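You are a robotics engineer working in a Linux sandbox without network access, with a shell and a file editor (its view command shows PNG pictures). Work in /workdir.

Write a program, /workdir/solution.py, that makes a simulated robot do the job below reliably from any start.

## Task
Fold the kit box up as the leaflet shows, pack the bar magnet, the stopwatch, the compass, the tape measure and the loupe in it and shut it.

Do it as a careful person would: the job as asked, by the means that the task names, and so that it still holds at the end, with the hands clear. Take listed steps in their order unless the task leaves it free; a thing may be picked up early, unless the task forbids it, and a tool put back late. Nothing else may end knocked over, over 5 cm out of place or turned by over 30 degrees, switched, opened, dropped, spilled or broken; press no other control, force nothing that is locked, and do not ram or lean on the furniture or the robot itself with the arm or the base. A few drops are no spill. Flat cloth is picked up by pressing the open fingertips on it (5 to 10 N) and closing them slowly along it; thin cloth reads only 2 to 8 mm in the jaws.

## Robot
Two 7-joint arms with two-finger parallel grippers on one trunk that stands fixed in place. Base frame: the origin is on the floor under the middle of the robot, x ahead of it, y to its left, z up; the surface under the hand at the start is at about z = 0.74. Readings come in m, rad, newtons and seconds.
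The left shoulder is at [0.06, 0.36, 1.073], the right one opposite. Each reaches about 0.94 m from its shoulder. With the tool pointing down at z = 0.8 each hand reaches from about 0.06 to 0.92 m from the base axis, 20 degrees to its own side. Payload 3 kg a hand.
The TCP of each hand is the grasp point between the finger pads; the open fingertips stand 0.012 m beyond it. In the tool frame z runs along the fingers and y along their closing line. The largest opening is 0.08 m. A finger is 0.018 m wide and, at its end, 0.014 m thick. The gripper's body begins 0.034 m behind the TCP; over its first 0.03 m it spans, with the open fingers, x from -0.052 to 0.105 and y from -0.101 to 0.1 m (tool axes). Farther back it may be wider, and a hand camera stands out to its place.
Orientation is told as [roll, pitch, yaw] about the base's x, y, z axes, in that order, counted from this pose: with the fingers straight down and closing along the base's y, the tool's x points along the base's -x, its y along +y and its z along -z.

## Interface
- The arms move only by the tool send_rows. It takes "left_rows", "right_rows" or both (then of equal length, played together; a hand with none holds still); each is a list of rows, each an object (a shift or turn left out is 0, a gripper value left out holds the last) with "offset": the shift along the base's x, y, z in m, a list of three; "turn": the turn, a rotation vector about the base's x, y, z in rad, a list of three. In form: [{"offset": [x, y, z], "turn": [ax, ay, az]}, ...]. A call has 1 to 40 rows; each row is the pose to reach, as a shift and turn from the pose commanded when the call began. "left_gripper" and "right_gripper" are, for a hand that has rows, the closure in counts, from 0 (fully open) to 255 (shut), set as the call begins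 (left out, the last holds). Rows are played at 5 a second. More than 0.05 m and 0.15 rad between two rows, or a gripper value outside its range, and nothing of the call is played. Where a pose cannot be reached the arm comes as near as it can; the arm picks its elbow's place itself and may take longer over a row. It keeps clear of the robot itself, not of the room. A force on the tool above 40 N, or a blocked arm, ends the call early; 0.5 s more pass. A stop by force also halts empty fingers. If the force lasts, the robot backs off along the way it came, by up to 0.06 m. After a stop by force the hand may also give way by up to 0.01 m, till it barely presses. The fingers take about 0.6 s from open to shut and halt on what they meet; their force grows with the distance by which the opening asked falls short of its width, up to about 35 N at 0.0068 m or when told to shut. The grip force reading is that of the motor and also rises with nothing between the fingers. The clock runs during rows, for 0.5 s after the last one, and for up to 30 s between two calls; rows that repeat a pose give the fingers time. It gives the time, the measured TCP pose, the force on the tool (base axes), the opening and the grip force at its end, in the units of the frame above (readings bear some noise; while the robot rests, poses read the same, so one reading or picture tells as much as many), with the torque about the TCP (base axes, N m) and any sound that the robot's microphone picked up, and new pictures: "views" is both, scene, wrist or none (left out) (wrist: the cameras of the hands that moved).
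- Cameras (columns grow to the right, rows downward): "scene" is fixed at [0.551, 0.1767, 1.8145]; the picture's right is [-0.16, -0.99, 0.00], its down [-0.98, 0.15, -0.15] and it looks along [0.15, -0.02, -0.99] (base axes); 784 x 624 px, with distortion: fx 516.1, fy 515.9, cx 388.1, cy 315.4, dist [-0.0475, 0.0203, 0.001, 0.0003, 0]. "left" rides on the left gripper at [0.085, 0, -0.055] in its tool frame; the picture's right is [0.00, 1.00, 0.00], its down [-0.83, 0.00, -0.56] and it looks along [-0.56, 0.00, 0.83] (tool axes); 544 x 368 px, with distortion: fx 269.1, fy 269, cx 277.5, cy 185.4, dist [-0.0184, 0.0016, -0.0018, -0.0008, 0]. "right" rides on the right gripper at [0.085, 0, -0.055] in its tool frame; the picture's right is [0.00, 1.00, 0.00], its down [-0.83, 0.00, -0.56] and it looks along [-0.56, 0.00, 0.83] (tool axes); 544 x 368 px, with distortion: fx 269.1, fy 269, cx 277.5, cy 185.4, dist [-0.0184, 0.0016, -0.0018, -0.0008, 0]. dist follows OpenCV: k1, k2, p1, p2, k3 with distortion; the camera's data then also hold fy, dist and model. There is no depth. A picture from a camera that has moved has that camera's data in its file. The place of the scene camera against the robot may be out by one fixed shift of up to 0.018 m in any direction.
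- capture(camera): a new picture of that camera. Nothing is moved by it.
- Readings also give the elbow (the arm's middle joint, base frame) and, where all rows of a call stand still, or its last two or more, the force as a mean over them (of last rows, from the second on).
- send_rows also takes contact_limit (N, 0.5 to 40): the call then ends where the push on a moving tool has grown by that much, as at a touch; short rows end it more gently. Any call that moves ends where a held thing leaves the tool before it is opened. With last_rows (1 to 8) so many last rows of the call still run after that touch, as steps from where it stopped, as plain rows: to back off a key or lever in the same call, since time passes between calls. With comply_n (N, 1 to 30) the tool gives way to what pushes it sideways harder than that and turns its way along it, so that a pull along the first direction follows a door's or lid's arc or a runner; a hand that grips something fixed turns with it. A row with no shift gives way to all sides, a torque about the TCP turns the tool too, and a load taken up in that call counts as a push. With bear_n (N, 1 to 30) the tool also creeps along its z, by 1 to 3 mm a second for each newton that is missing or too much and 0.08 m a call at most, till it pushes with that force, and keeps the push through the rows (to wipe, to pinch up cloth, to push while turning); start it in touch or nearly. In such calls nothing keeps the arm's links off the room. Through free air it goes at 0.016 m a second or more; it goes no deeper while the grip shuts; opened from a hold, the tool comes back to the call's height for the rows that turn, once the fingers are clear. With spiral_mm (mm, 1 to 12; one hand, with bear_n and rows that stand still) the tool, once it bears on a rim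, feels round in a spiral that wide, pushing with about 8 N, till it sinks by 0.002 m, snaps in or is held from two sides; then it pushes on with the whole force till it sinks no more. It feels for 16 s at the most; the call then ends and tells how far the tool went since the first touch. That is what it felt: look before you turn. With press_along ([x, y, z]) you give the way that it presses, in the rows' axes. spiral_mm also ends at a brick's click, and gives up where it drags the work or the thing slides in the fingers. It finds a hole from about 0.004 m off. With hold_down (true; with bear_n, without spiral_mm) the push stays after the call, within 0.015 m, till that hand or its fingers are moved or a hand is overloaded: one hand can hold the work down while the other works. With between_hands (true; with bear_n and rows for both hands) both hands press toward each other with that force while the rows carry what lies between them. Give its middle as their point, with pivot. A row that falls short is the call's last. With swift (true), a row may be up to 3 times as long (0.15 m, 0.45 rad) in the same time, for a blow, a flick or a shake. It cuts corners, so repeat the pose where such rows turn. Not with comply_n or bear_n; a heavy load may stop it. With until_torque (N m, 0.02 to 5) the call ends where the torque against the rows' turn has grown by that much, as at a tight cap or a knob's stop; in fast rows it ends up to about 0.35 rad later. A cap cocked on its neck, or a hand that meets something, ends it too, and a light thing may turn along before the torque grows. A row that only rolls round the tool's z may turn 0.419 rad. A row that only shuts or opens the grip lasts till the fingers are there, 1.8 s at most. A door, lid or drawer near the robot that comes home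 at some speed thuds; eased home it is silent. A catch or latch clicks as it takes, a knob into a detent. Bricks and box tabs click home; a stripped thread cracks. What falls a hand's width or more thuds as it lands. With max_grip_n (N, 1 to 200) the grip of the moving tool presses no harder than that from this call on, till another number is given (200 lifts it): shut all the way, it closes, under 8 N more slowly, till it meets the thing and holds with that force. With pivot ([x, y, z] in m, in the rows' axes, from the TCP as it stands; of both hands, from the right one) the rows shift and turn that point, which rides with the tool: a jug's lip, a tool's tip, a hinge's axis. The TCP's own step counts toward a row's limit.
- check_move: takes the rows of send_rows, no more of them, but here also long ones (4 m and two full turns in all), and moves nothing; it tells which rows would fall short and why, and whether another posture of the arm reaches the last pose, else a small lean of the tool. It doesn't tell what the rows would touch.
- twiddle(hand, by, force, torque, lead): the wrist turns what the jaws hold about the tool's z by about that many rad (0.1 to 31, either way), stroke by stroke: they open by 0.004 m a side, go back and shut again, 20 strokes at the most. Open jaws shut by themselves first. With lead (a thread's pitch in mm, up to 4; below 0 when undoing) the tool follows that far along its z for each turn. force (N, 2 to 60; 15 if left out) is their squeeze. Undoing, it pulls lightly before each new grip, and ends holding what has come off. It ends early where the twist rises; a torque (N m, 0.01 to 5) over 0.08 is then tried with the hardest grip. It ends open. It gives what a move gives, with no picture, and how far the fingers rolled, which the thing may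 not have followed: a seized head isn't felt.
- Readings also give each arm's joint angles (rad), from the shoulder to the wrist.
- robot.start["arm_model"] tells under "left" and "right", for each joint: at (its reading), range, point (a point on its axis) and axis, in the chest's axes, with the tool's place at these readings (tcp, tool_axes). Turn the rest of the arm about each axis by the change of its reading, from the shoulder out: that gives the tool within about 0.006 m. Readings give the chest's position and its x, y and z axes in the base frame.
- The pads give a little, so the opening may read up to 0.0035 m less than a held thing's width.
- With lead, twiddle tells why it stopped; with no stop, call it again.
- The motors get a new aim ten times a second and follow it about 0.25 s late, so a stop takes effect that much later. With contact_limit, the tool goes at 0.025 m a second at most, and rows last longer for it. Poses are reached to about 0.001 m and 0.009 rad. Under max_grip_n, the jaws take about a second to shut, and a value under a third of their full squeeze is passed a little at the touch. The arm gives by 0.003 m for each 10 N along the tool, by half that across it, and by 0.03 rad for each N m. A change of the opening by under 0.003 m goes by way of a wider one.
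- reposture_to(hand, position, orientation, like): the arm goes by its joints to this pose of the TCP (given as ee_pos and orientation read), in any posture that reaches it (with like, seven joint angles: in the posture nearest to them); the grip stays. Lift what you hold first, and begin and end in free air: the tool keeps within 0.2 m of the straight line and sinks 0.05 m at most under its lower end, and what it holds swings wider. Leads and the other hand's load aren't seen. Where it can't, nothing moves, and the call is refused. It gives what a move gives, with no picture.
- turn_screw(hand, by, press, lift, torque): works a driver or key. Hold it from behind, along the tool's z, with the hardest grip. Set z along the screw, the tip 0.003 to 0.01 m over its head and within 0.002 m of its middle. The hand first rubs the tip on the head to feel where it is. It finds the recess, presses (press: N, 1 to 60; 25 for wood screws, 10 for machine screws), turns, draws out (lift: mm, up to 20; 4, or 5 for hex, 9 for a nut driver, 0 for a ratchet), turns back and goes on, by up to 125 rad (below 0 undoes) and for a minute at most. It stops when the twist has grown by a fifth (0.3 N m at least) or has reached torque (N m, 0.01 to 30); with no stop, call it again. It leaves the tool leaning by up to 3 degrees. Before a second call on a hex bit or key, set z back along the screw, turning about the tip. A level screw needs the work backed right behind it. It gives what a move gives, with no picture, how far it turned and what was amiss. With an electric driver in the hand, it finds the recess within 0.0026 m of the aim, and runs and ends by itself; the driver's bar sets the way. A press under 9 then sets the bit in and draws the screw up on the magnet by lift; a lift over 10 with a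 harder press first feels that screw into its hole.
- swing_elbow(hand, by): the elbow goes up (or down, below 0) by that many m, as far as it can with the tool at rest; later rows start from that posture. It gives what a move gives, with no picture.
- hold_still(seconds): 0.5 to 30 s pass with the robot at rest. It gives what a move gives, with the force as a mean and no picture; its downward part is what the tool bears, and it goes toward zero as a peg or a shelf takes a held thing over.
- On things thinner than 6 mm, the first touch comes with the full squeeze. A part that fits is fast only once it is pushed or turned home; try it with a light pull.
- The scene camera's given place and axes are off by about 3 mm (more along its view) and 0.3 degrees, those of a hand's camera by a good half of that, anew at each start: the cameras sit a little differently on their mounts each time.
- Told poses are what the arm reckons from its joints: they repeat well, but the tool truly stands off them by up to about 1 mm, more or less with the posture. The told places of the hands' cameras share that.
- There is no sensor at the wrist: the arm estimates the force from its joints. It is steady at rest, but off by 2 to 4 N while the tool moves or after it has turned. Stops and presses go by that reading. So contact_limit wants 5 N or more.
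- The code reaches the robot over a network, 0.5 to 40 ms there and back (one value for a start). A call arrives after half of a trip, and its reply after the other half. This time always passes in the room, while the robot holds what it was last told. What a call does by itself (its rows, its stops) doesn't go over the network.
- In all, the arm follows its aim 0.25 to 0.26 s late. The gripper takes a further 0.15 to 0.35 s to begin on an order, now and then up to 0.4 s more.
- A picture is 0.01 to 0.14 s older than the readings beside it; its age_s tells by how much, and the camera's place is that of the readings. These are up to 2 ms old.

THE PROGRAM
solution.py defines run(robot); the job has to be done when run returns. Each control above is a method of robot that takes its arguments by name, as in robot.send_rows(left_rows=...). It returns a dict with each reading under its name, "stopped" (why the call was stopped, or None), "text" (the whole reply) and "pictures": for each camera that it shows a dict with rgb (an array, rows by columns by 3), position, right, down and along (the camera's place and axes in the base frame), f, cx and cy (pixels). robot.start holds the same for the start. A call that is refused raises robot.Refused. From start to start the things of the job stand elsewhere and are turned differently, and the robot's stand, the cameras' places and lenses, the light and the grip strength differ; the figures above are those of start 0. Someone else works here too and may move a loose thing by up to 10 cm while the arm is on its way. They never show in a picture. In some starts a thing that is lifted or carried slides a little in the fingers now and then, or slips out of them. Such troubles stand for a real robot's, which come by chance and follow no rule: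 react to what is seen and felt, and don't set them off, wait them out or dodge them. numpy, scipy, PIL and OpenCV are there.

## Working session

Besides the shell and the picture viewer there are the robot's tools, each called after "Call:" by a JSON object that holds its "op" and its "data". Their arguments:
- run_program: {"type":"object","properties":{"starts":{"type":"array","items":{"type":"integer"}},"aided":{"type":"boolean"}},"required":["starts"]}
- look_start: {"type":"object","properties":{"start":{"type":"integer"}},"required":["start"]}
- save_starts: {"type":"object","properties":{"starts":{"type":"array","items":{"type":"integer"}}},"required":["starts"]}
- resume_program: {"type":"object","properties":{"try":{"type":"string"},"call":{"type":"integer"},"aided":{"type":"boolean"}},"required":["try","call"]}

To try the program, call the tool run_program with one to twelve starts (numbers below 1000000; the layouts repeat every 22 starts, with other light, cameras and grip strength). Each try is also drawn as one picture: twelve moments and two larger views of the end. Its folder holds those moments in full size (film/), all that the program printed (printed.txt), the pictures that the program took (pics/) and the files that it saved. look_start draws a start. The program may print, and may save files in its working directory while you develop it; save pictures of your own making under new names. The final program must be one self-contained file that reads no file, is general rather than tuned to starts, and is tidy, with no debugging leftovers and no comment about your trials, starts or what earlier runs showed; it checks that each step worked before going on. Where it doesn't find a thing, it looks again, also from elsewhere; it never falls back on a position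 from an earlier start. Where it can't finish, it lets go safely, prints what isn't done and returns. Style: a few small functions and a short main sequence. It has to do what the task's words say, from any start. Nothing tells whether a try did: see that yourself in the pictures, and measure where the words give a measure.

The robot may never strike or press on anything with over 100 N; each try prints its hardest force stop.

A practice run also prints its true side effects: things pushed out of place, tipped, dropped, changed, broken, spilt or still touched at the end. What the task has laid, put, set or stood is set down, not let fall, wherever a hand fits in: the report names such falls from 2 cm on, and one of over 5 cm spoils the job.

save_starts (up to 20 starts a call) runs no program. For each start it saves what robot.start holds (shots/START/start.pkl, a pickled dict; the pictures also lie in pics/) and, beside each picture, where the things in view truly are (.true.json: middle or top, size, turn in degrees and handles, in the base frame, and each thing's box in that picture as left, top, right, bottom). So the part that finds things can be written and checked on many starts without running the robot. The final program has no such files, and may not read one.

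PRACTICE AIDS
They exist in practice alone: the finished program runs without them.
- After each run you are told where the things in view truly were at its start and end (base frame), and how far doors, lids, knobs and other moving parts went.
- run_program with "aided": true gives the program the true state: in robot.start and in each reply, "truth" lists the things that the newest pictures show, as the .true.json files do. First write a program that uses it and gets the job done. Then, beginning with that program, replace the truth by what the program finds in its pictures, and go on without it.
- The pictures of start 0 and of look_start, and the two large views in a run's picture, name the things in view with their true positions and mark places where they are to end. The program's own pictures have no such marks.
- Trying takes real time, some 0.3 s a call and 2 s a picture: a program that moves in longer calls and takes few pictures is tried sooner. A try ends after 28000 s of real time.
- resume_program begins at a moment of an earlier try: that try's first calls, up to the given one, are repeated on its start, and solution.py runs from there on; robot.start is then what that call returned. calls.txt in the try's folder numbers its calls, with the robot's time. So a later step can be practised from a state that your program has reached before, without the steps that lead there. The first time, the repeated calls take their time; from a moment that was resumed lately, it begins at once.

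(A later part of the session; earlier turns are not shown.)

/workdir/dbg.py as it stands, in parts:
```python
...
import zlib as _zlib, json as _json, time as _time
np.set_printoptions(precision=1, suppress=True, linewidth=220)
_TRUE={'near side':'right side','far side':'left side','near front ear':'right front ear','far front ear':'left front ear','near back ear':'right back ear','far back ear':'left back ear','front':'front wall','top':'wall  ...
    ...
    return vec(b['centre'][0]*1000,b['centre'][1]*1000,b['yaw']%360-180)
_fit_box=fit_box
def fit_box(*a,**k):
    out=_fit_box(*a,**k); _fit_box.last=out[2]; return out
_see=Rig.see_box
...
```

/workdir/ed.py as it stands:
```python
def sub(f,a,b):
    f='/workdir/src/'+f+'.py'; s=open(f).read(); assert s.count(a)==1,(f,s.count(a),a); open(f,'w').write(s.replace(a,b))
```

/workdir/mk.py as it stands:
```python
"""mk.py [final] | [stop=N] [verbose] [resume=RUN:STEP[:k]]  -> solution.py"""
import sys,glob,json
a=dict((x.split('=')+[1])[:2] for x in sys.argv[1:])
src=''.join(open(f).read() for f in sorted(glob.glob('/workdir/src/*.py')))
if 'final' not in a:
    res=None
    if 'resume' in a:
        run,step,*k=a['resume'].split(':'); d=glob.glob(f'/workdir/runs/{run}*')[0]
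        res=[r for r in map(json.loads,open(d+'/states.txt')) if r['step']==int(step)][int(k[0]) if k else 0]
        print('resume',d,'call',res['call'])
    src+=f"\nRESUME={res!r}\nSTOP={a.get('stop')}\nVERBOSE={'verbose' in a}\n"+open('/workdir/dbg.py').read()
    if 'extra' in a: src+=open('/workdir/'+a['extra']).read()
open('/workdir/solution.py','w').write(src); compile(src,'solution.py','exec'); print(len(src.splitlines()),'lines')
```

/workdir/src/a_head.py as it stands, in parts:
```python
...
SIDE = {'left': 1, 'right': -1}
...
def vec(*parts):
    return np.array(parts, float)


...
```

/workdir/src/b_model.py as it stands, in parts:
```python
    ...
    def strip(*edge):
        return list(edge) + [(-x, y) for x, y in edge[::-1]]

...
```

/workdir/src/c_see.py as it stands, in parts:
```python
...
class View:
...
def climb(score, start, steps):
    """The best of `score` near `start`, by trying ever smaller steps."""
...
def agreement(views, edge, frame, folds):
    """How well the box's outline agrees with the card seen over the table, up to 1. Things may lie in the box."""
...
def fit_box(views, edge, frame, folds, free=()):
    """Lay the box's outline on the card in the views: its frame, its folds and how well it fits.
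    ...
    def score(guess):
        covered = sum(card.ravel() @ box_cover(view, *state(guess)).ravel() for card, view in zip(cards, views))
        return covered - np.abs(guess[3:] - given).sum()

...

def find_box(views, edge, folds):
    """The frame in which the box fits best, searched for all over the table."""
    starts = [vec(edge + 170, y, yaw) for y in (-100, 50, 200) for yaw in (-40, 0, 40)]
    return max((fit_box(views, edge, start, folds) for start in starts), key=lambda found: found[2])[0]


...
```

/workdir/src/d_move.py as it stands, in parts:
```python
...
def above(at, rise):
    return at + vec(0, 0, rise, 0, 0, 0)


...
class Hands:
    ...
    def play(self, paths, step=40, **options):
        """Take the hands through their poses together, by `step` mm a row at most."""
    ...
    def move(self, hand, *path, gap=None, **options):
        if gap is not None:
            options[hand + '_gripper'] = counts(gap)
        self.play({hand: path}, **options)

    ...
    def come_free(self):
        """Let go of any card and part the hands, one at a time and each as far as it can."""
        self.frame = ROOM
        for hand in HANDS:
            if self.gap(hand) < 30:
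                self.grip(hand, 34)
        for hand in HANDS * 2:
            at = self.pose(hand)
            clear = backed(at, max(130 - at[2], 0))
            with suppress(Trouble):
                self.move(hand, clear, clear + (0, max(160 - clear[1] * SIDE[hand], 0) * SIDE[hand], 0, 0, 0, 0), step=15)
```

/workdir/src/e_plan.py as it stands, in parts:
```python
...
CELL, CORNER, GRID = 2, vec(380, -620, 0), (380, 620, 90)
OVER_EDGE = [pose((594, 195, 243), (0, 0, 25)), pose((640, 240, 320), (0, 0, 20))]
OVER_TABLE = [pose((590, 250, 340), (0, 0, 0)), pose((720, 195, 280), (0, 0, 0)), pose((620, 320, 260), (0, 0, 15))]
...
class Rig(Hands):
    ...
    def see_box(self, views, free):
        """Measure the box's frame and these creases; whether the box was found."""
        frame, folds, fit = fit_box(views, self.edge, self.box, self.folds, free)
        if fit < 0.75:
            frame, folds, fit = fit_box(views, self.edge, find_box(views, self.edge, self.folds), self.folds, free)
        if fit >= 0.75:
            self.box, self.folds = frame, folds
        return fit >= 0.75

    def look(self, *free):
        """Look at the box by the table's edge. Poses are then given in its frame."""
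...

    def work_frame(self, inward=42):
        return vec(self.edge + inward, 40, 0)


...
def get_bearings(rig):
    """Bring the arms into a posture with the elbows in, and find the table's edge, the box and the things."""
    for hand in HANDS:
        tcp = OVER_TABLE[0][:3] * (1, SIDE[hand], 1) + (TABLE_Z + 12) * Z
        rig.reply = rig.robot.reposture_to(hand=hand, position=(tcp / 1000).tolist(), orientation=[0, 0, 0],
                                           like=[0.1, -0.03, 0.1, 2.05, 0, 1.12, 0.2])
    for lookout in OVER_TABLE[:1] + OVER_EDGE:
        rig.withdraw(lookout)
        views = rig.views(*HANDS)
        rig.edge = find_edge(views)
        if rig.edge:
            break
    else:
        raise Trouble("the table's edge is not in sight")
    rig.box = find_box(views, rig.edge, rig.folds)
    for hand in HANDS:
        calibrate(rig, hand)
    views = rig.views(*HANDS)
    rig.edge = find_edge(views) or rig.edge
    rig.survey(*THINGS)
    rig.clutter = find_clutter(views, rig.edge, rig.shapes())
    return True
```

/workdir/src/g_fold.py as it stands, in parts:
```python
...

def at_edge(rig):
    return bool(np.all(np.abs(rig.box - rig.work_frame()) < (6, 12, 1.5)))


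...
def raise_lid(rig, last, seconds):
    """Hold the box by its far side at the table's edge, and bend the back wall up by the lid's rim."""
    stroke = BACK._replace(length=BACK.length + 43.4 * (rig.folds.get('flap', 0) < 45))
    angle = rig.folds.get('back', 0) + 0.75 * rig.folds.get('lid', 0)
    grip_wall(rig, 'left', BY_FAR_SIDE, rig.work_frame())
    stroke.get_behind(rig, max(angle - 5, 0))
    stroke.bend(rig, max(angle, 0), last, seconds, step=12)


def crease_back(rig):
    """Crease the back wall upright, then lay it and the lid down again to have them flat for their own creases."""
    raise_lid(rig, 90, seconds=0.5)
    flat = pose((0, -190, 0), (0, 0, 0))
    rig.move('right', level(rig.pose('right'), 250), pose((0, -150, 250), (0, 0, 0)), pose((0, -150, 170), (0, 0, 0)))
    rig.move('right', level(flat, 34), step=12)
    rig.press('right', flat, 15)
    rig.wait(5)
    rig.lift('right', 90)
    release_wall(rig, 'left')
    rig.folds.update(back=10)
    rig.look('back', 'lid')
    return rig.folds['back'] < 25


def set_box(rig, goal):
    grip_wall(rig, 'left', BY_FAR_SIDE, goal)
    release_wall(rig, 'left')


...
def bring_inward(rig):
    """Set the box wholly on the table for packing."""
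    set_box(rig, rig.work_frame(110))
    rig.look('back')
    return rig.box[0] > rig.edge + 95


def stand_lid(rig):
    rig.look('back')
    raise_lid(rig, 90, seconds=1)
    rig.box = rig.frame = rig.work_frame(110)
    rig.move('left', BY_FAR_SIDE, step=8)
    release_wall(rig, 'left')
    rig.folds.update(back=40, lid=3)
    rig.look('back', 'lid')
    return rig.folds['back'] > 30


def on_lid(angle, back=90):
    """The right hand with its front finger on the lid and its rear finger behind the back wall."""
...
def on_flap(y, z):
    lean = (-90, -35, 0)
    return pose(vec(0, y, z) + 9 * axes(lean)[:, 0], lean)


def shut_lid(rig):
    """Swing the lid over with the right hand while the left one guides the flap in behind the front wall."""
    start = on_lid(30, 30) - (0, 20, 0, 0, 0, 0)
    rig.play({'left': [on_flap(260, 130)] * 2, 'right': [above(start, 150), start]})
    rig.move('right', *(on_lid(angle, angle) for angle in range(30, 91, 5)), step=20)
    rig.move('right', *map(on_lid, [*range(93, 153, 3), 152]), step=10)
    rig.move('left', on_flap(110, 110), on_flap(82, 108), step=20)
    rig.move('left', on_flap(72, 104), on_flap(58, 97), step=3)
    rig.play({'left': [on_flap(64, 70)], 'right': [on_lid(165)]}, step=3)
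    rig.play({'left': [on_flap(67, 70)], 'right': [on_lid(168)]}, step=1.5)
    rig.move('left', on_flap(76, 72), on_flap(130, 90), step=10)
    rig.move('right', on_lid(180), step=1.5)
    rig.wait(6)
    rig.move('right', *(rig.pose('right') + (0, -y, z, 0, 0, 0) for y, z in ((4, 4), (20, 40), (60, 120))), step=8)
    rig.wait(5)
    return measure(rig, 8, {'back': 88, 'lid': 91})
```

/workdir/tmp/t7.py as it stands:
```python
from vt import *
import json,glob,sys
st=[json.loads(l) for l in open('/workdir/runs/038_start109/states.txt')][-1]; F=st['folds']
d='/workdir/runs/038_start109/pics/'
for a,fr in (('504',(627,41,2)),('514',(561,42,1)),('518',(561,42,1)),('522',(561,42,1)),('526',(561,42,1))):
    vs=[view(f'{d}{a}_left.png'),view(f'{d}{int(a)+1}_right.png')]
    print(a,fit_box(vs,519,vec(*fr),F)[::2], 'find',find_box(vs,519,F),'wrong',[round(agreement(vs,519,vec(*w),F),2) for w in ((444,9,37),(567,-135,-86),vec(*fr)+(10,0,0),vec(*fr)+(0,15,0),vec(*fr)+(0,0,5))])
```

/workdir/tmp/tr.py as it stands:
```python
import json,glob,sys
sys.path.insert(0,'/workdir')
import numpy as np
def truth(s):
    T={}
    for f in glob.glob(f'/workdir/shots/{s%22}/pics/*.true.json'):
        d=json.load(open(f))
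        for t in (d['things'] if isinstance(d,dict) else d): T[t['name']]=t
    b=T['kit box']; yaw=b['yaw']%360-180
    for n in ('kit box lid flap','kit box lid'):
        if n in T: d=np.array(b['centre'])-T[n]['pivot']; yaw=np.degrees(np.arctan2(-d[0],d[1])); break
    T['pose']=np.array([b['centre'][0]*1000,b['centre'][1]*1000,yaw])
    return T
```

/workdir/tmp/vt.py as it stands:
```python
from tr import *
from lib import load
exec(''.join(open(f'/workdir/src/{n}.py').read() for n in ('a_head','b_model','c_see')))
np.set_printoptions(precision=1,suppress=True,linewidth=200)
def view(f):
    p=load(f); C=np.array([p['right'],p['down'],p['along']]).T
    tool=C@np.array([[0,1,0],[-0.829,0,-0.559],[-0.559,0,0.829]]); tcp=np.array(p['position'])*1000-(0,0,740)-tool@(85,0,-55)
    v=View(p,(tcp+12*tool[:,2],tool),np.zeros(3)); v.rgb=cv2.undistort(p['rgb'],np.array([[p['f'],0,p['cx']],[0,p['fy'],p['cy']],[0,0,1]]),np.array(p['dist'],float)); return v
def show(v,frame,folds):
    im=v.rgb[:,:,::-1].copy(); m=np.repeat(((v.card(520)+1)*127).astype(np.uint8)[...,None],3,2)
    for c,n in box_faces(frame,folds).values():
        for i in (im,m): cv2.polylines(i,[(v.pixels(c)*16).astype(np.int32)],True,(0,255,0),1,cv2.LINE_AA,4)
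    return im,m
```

View /workdir/runs/039_start109/film.png

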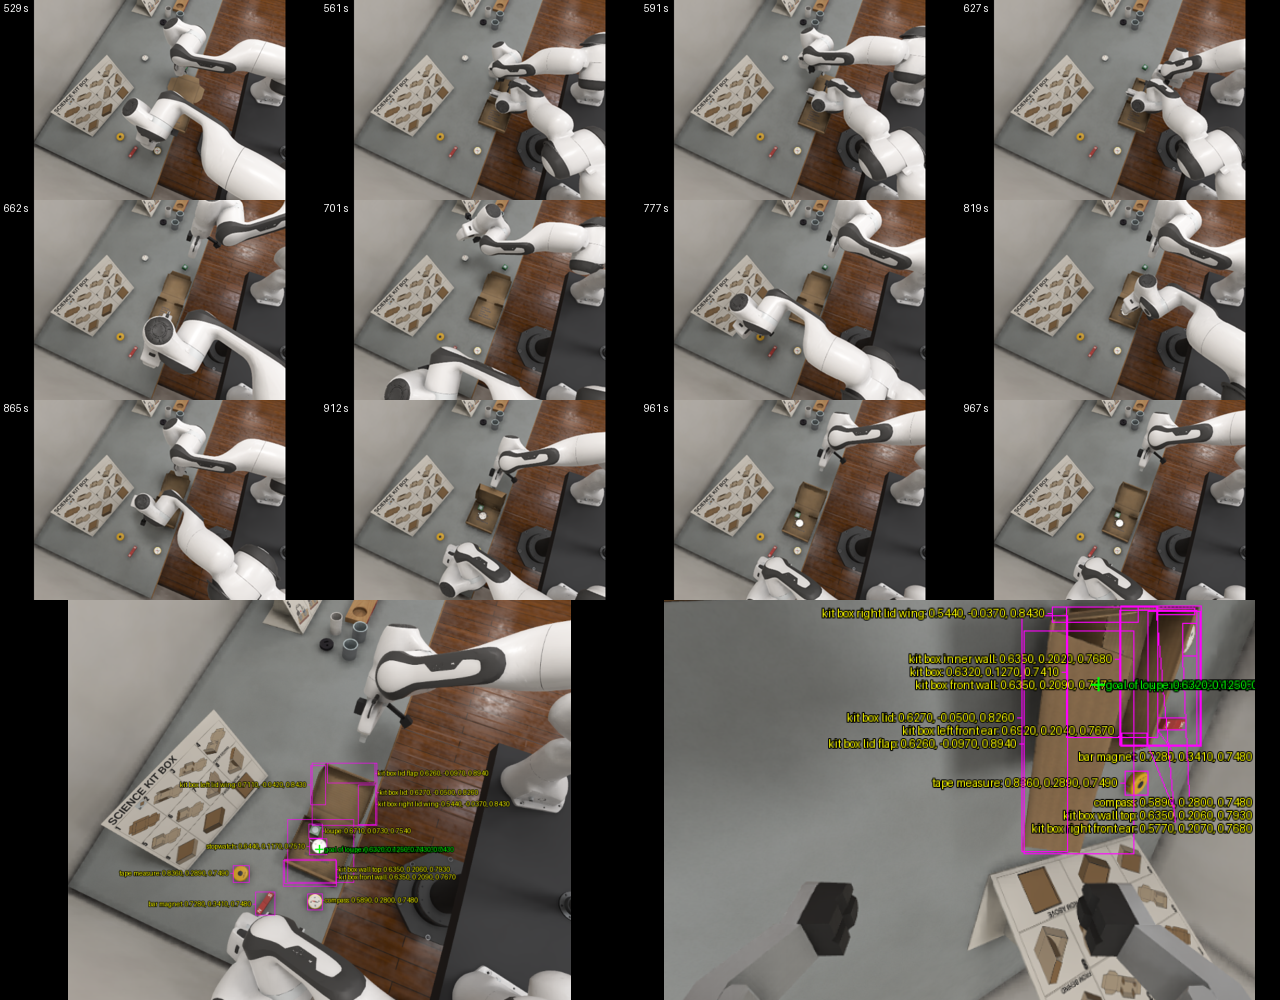

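```bash
cd /workdir && cat tmp/e_shut.py; cut -c1-200 runs/034*/printed.txt | head -50; ls runs/039_start109/pics | grep png
```

```text
RLID=tool(0,rx=32)
def on_lid(a,bw=90,x=0,R=RLID):
    u=lambda d:V(0,-np.cos(np.radians(d)),np.sin(np.radians(d)))
    H=V(x,-81.5,2.5)+51.3*u(bw); n=u(a-90)
    if a<58: return (H+152.8*u(a)+1.5*n+16*R[:,2]-54*R[:,1],R)
    d=np.interp(a,(58,80,112,148),(137,130,130,91))
    p=H+d*u(a)+1.5*n-54*R[:,1]
    if a>=148:
        y=-83.5+80*R[1,1]; e=np.radians(180-a)
        p=V(x,y,53.8+(y+81.5)*np.tan(e)+1.5/np.cos(e))-40*R[:,1]
    return (p,R)
RT=tool(-90,rx=-35)
def tuck(y,z): return (V(0,y,z)+9*RT[:,0]*np.sign(RT[1,0]),RT)
def run(robot):
    g=Rig(robot); g.truth(('scene',),True)
    p,R=on_lid(30,30); p=p+(0,-20,0)
    g.move(left=(V(0,260,130),RT),right=[(p+(0,0,150),R),(p,R)],right_gripper=0,left_gripper=0,say='start')
    g.move(right=[on_lid(a,a) for a in range(30,91,5)],step=20,say='up'); g.truth(('left',))
    g.move(right=[on_lid(a) for a in range(93,153,3)]+[on_lid(152)],step=10,say='152'); g.truth(('left','scene'))
    g.move(left=[tuck(110,110),tuck(82,108)],step=20,say='near',views='both'); g.truth((None,))
    g.move(left=[tuck(72,104),tuck(58,97)],step=3,say='pushed',views='both'); g.truth((None,))
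    g.move(left=[tuck(64,70)],right=[on_lid(165)],step=3,say='165',views='both'); g.truth((None,))
    g.move(left=[tuck(67,70)],right=[on_lid(168)],step=1.5,say='168',views='both'); g.truth((None,))
    g.move(left=[tuck(76,72),tuck(130,90)],step=10,say='off',views='both'); g.truth((None,))
    g.move(right=[on_lid(180)],step=1.5,say='180',views='both'); g.truth((None,'left'))
    g.r.hold_still(seconds=6)
    p,R=g.aim('right'); g.move(right=[(p+(0,-4,4),R),(p+(0,-20,40),R),(p+(0,-60,120),R)],step=8); g.truth(('scene','left'))
    g.r.hold_still(seconds=20); g.truth(('scene','left'))
   T  box [0.568, 0.038, 0.741] yaw -1.0 tilt 0 fBE=85 FW=89 WT=87 IW=92 BW=38 nW=82 fW=84 FL=79
2 start: l [  0.1 258.7 132.8] F[-3.1 -5.5  8.4] g79.9 e0.35 | r [   0.2 -315.1   61.4] F[ 3.9 -1.5 -0.2] g79.4 e-0.21
3 up: r [   0.9 -129.   155.2] F[ 0.8 -2.9  1.1] g79.4 e-0.20
   T  box [0.568, 0.038, 0.741] yaw -1.0 tilt 0 fS=89 nBE=89 fBE=89 WT=87 BW=86 LID=6 nW=82 fW=84 FL=79
5 152: r [  0.7 -49.7  69.3] F[ 0.4 -2.8  2.9] g79.7 e-0.14
   T  box [0.568, 0.039, 0.741] yaw -1.0 tilt 0 nS=89 fS=89 nBE=90 fBE=90 FW=89 WT=87 BW=90 LID=60 nW=87 fW=87 FL=79
8 near: l [ -0.6  88.4 105.2] F[-2.  -5.8  8.9] g79.9 e0.29
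   T  box [0.568, 0.039, 0.741] yaw -1.0 tilt 0 nS=89 fS=89 nBE=90 fBE=90 FW=89 WT=87 BW=90 LID=60 nW=87 fW=87 FL=79
9 pushed: l [-0.5 64.7 94.6] F[-3.2 -3.5  8.7] g79.9 e0.28
   T  box [0.568, 0.039, 0.741] yaw -1.0 tilt 0 nBE=90 fBE=90 FW=89 WT=87 IW=92 BW=90 LID=60 nW=87 fW=87 FL=114
10 165: l [-0.6 70.  67. ] F[-3.7 -3.7  9.9] g79.9 e0.28 | r [  0.9 -50.4  53.3] F[ 3.3 -3.4  4.2] g79.9 e-0.13
   T  box [0.568, 0.039, 0.741] yaw -1.0 tilt 0 nS=89 fS=89 nFE=90 nBE=90 fBE=89 FW=89 WT=87 BW=87 LID=76 nW=87 fW=87 FL=110
11 168: l [-0.5 73.7 67.6] F[-3.1 -5.4  9.4] g79.9 e0.28 | r [  1.  -50.1  48.8] F[ 0.5 -3.8  3.4] g79.9 e-0.13
   T  box [0.568, 0.039, 0.741] yaw -1.0 tilt 0 nS=89 fS=89 nFE=90 nBE=89 FW=89 WT=87 BW=86 LID=80 nW=88 fW=88 FL=104
12 off: l [ -0.4 135.2  87.1] F[-3.9 -7.4  9.1] g79.9 e0.30
   T  box [0.568, 0.039, 0.741] yaw -1.0 tilt 0 nS=89 fS=89 nFE=90 nBE=89 FW=89 WT=87 BW=86 LID=80 nW=88 fW=88 FL=93
13 180: r [  0.7 -49.4  34.6] F[ 2.2 -1.2  1.9] g79.9 e-0.12
   T  box [0.568, 0.039, 0.741] yaw -1.0 tilt 0 nS=89 fS=89 nFE=90 nBE=89 FW=89 WT=87 BW=87 LID=91 nW=88 fW=88 FL=89
   T  box [0.568, 0.039, 0.741] yaw -1.0 tilt 0 nS=89 fS=89 nFE=90 nBE=89 FW=89 WT=87 BW=87 LID=91 nW=88 fW=88 FL=89
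   T  box [0.568, 0.039, 0.741] yaw -1.0 tilt 0 nS=89 fS=89 nFE=90 nBE=89 FW=89 WT=87 BW=87 LID=91 nW=88 fW=88 FL=89
502_right.png
505_left.png
506_right.png
523_left.png
524_right.png
540_left.png
541_right.png
```

```bash
cd /workdir/tmp && cat > t8.py <<'E'
from vt import *
import json,glob,sys,time
st=[json.loads(l) for l in open('/workdir/runs/039_start109/states.txt')][0]; F=st['folds']
d='/workdir/runs/039_start109/pics/'
rows=[]
for a,fr,f0,tr,tf in (('523',(629,40,0),dict(back=40,lid=3),(628,39,0),dict(back=38,lid=0)),('540',(628,24.5,-1),dict(back=88,lid=91),(632,127,-2),dict(back=41.5,lid=0))):
    vs=[view(f'{d}{a}_left.png'),view(f'{d}{int(a)+1}_right.png')]
    t=time.time(); r=fit_box(vs,519,vec(*fr),{**F,**f0},('back','lid')); print(a,r[0],r[1]['back'],r[1]['lid'],r[2],'true',agreement(vs,519,vec(*tr),{**F,**tf}),time.time()-t)
    rows.append(np.hstack([x for v in vs for x in show(v,r[0],r[1])]))
    rows.append(np.hstack([x for v in vs for x in show(v,vec(*tr),{**F,**tf})]))
cv2.imwrite('s.png',cv2.resize(np.vstack(rows),None,fx=0.7,fy=0.7,interpolation=cv2.INTER_AREA))
E
python3 t8.py
```

```text
523 [628.5  29.   -0.9] 38.0 2.0 0.927792 true 0.9201258 0.2923448085784912
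540 [633.5 112.   -2.2] -2.0 60.0 0.940798 true 0.9614359 0.31475234031677246
```

View /workdir/tmp/s.png

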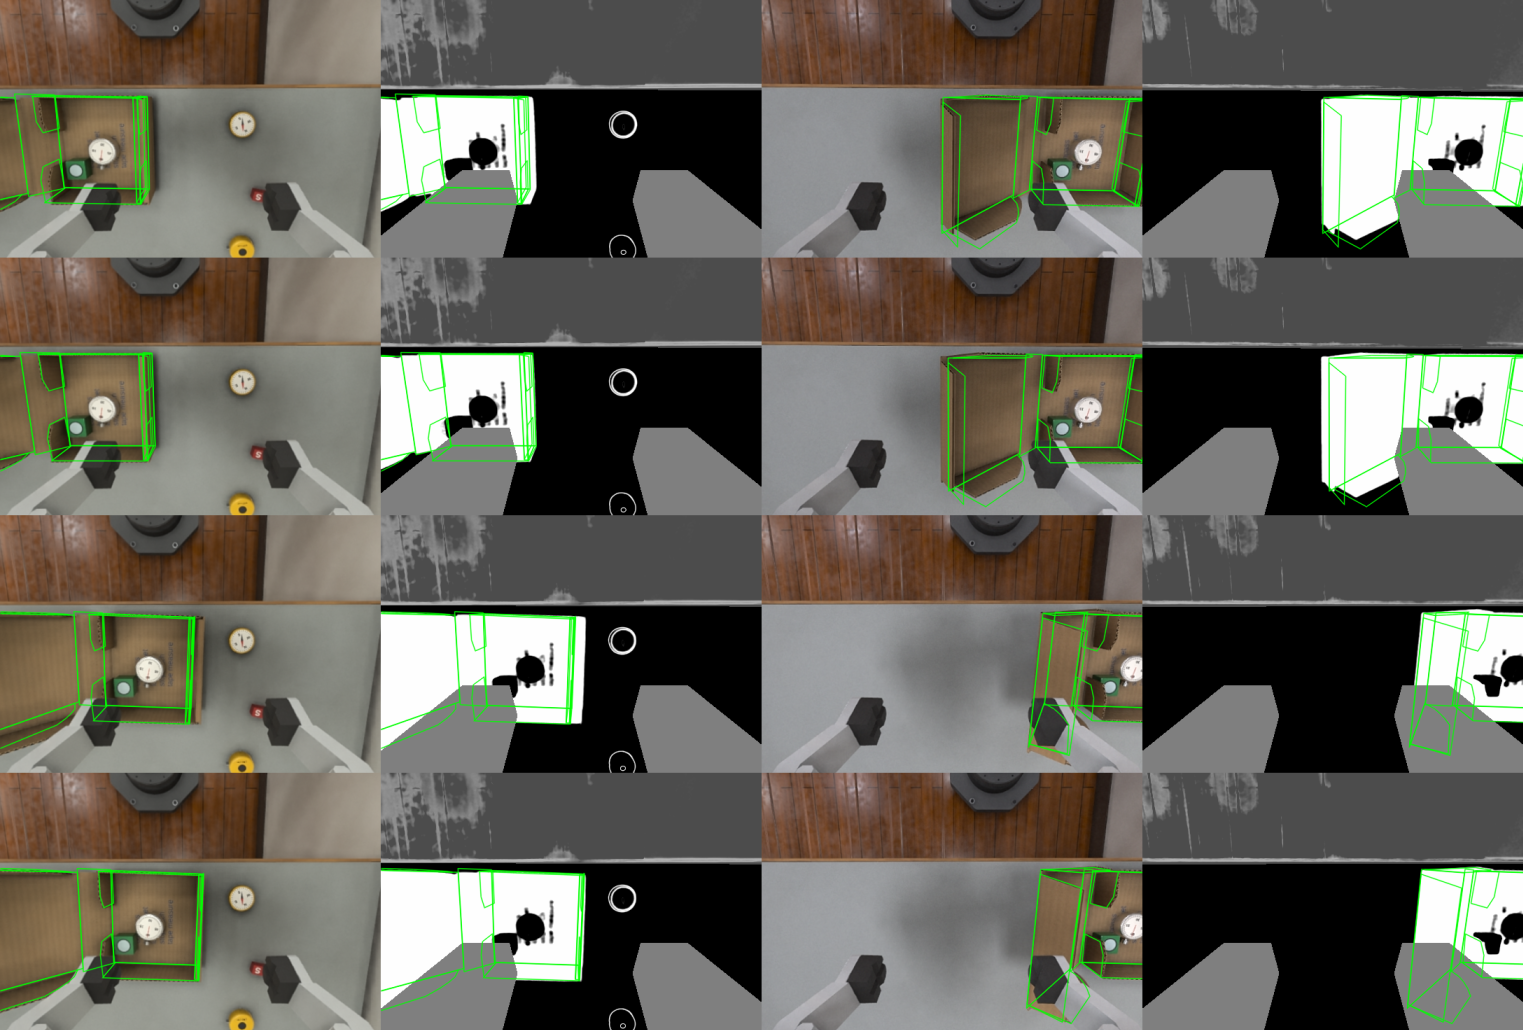

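```bash
cd /workdir && python3 - <<'E'
from ed import sub
sub('c_see','''    guess, _ = climb(lambda at: score(np.r_[at, given]), frame, [1, 1, 0.3])
    guess = np.r_[guess, given]
    for i in range(3, len(guess)):
        guess = max([guess] + [np.r_[guess[:i], angle, guess[i + 1:]] for angle in range(0, 100, 10)], key=score)
    guess, _ = climb(score, guess, [1, 1, 0.3] + [2] * len(free))
    return''','''    steps = [1, 1, 0.3] + [1.5] * len(free)
    moved, _ = climb(lambda at: score(np.r_[at, given]), frame, steps[:3])
    scan = [given, *product(range(0, 91, 15), repeat=len(free))]
    starts = [max((np.r_[at, angles] for angles in scan), key=score) for at in (frame, moved)]
    guess = max((polish(score, climb(score, start, steps)[0], steps) for start in starts), key=score)
    return''')
sub('c_see','''def box_cover(view, frame, folds):''','''def polish(score, start, steps):
    """Go on from there in directions that change several values at once."""
    simplex = start + 8 * np.r_[[0 * start], np.diag(steps)]
    return minimize(lambda at: -score(at), start, method='Nelder-Mead', options={'initial_simplex': simplex, 'xatol': 0.2, 'fatol': 5}).x


def box_cover(view, frame, folds):''')
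sub('a_head','from scipy.spatial','from scipy.optimize import minimize\nfrom scipy.spatial')
E
cd tmp && python3 t8.py && python3 t7.py
```

```text
523 [628.9  38.9  -1.1] 34.31057510184836 -0.23226469670994648 0.97536194 true 0.9201258 0.7484946250915527
540 [628.6 128.9   0.1] -11.167086939866344 82.7270722726584 0.8959298 true 0.9614359 0.7917566299438477
504 (array([628.5,  41.6,   2. ]), np.float32(0.979593)) find [628.5  41.6   2. ] wrong [np.float32(-0.1), np.float32(0.31), np.float32(0.88), np.float32(0.9), np.float32(0.84)]
514 (array([564.5,  39.9,   0.6]), np.float32(0.9561699)) find [564.5  40.    0.5] wrong [np.float32(0.61), np.float32(0.61), np.float32(0.84), np.float32(0.87), np.float32(0.83)]
518 (array([564.6,  39.7,   0.5]), np.float32(0.9592929)) find [564.5  39.6   0.3] wrong [np.float32(0.53), np.float32(0.65), np.float32(0.84), np.float32(0.88), np.float32(0.83)]
522 (array([563. ,  40.1,   0.1]), np.float32(0.9621175)) find [563.   40.   -0.1] wrong [np.float32(0.6), np.float32(0.56), np.float32(0.84), np.float32(0.86), np.float32(0.84)]
526 (array([564.6,  40.7,   0.4]), np.float32(0.95581)) find [564.2  40.4  -0.1] wrong [np.float32(0.6), np.float32(0.61), np.float32(0.84), np.float32(0.87), np.float32(0.83)]
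```

```bash
cd /workdir && python3 - <<'E'
from ed import sub
sub('c_see','''    moved, _ = climb(lambda at: score(np.r_[at, given]), frame, steps[:3])
    scan = [given, *product(range(0, 91, 15), repeat=len(free))]
    starts = [max((np.r_[at, angles] for angles in scan), key=score) for at in (frame, moved)]
    guess = max((polish(score, climb(score, start, steps)[0], steps) for start in starts), key=score)
''','''    guess = np.r_[climb(lambda at: score(np.r_[at, given]), frame, steps[:3])[0], given]
    for _ in range(1 + len(free)):
        scan = [np.r_[guess[:3], angles] for angles in product(range(0, 91, 10), repeat=len(free))]
        guess = polish(score, climb(score, max([guess] + scan, key=score), steps)[0], steps)
''')
E
cd tmp && python3 t8.py
```

```text
523 [629.2  39.4  -0.9] 33.732611214885395 0.21691675321227477 0.97624946 true 0.9201258 1.0425715446472168
540 [632.7  39.6  -0. ] 69.64662350613006 -5.798527480433863 0.857162 true 0.9614359 0.950981855392456
```

```bash
cd /workdir && python3 - <<'E'
from ed import sub
sub('c_see','''    for _ in range(1 + len(free)):
        scan = [np.r_[guess[:3], angles] for angles in product(range(0, 91, 10), repeat=len(free))]
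''','''    for _ in range(1 + bool(free)):
        scan = [np.r_[guess[:3], angles] for angles in product(range(0, 91, 15), repeat=len(free))]
''')
sub('c_see','''def find_box(views, edge, folds):
    """The frame in which the box fits best, searched for all over the table."""
    starts = [vec(edge + 170, y, yaw) for y in (-100, 50, 200) for yaw in (-40, 0, 40)]
    return max((fit_box(views, edge, start, folds) for start in starts), key=lambda found: found[2])[0]
''','''def find_box(views, edge, folds, free=(), near=None):
    """The best fit of the box: `near` this frame if it fits well there, else anywhere on the table."""
    starts = [vec(edge + 150, y, yaw) for yaw in (0, -40, 40) for y in (50, 150, -50)]
    fits = []
    for start in starts if near is None else [near] + starts:
        fits.append(fit_box(views, edge, start, folds, free))
        if fits[-1][2] > 0.92:
            break
    return max(fits, key=lambda fit: fit[2])
''')
sub('e_plan','''        frame, folds, fit = fit_box(views, self.edge, self.box, self.folds, free)
        if fit < 0.75:
            frame, folds, fit = fit_box(views, self.edge, find_box(views, self.edge, self.folds), self.folds, free)
''','''        frame, folds, fit = find_box(views, self.edge, self.folds, free, near=self.box)
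''')
sub('e_plan','rig.box = find_box(views, rig.edge, rig.folds)','rig.box = find_box(views, rig.edge, rig.folds)[0]')
sub('d_move','''        """Let go of any card and part the hands, one at a time and each as far as it can."""''','''        """Let go of any card and take the hands apart and off the walls, one at a time and each as far as it can."""''')
sub('d_move','''                self.move(hand, clear, clear + (0, max(160 - clear[1] * SIDE[hand], 0) * SIDE[hand], 0, 0, 0, 0), step=15)''','''                self.move(hand, clear, np.r_[clear[0], 190 * SIDE[hand], clear[2:]], step=15)''')
sub('g_fold','''    """Swing the lid over with the right hand while the left one guides the flap in behind the front wall."""
    start = on_lid(30, 30) - (0, 20, 0, 0, 0, 0)
    rig.play({'left': [on_flap(260, 130)] * 2, 'right': [above(start, 150), start]})
    rig.move('right', *(on_lid(angle, angle) for angle in range(30, 91, 5)), step=20)
    rig.move('right', *map(on_lid, [*range(93, 153, 3), 152]), step=10)
''','''    """Swing the lid over with the right hand. The left one backs the box, then guides the flap in behind the front wall."""
    if not in_frame(rig, rig.work_frame(INWARD), 30):
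        set_box(rig, rig.work_frame(INWARD))
    start = on_lid(25, 25) - (0, 20, 0, 0, 0, 0)
    rig.play({'left': [on_flap(125, 130), on_flap(100, 47)], 'right': [above(start, 150), start]})
    rig.move('left', on_flap(84, 47), step=5)
    rig.move('right', *(on_lid(angle, angle) for angle in range(25, 91, 5)), step=20)
    rig.move('right', *map(on_lid, range(93, 130, 3)), step=10)
    rig.move('left', on_flap(130, 110), step=20)
    rig.move('right', *map(on_lid, [*range(132, 153, 3), 152]), step=10)
''')
sub('g_fold','''def at_edge(rig):
    return bool(np.all(np.abs(rig.box - rig.work_frame()) < (6, 12, 1.5)))
''','''def stands_at(rig, inward):
    return bool(np.all(np.abs(rig.box - rig.work_frame(inward)) < (6, 12, 1.5)))
''')
s=open('src/g_fold.py').read().replace('in_frame(rig, rig.work_frame(INWARD), 30)','stands_at(rig, INWARD)').replace('at_edge(rig)','stands_at(rig, AT_EDGE)').replace('work_frame(110)','work_frame(INWARD)').replace('work_frame()','work_frame(AT_EDGE)'); open('src/g_fold.py','w').write(s)
sub('f_pack','work_frame()','work_frame(AT_EDGE)')
sub('e_plan','def work_frame(self, inward=42):','def work_frame(self, inward):')
sub('e_plan','OVER_EDGE = [','AT_EDGE, INWARD = 42, 110       # how far the middle of the box stands from the edge for folding and for packing\nOVER_EDGE = [')
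s=open('dbg.py').read().replace('''_fit_box=fit_box
def fit_box(*a,**k):
    out=_fit_box(*a,**k); _fit_box.last=out[2]; return out''','''_fit_box=find_box
def find_box(*a,**k):
    out=_fit_box(*a,**k); _fit_box.last=out[2]; return out'''); open('dbg.py','w').write(s)
E
cd tmp && sed -i "s/r=fit_box(vs,519,vec(\*fr),{\*\*F,\*\*f0},('back','lid'))/r=find_box(vs,519,{**F,**f0},('back','lid'),vec(*fr))/" t8.py && python3 t8.py; cd .. ; python3 mk.py
```

```text
523 [629.6  38.3  -0.6] 25.21564524454325 12.283465165505982 0.978592 true 0.9201258 0.6436340808868408
540 [634.4 129.9  -2.6] 28.709678463905647 16.0625719810306 0.98349035 true 0.9614359 0.7201957702636719
1208 lines
```

```bash
cd /workdir && python3 - <<'E'
from ed import sub
sub('g_fold','''    rig.folds.update(back=10)
    rig.look('back', 'lid')
''','''    rig.folds.update(back=10, lid=0)
    rig.look('back')
''')
sub('g_fold','''    rig.folds.update(back=40, lid=3)
    rig.look('back', 'lid')
    return rig.folds['back'] > 30''','''    rig.folds.update(back=40, lid=0)
    rig.look('back')
    return rig.folds['back'] > 26''')
sub('g_fold',"angle = rig.folds.get('back', 0) + 0.75 * rig.folds.get('lid', 0)","angle = rig.folds.get('back', 0)")
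s=open('dbg.py').read()
s=s.replace("np.set_printoptions","""import builtins as _b
def print(*a):
    with open('log.txt','a') as o: _b.print(*a,file=o)
    if not str(a[0]).startswith(('  ','==')): _b.print(str(a[0])[:110],*a[1:])
np.set_printoptions""",1)
open('dbg.py','w').write(s)
E
cat > lg.py <<'E'
"""lg.py RUN [start] : short log (steps repeated, odd lines)"""
import sys,glob,re,collections
for d in sorted(glob.glob(f'/workdir/runs/{sys.argv[1]}_start'+(sys.argv[2] if len(sys.argv)>2 else '*'))):
    L=open(d+'/log.txt').read().split('\n'); c=collections.Counter(int(l.split()[1]) for l in L if l.startswith('=='))
    print('#',d.split('/')[-1],' '.join(f'{k}x{v}' for k,v in c.items() if v!=(2 if 12<=k<=16 else 1)),'last',max(c))
    step=None
    for l in L:
        if l.startswith('=='): step=l.split()[1]
        elif l.startswith('   !') and 'click, click' not in l or l.startswith('   REF') or (l and not l.startswith(' ')) or 'arrived False' in l: print('  ',step,l.strip()[:170])
    print('  ',[l for l in L if l.startswith('  see')][-1][:200])
E
python3 mk.py verbose
```

```text
1212 lines
```

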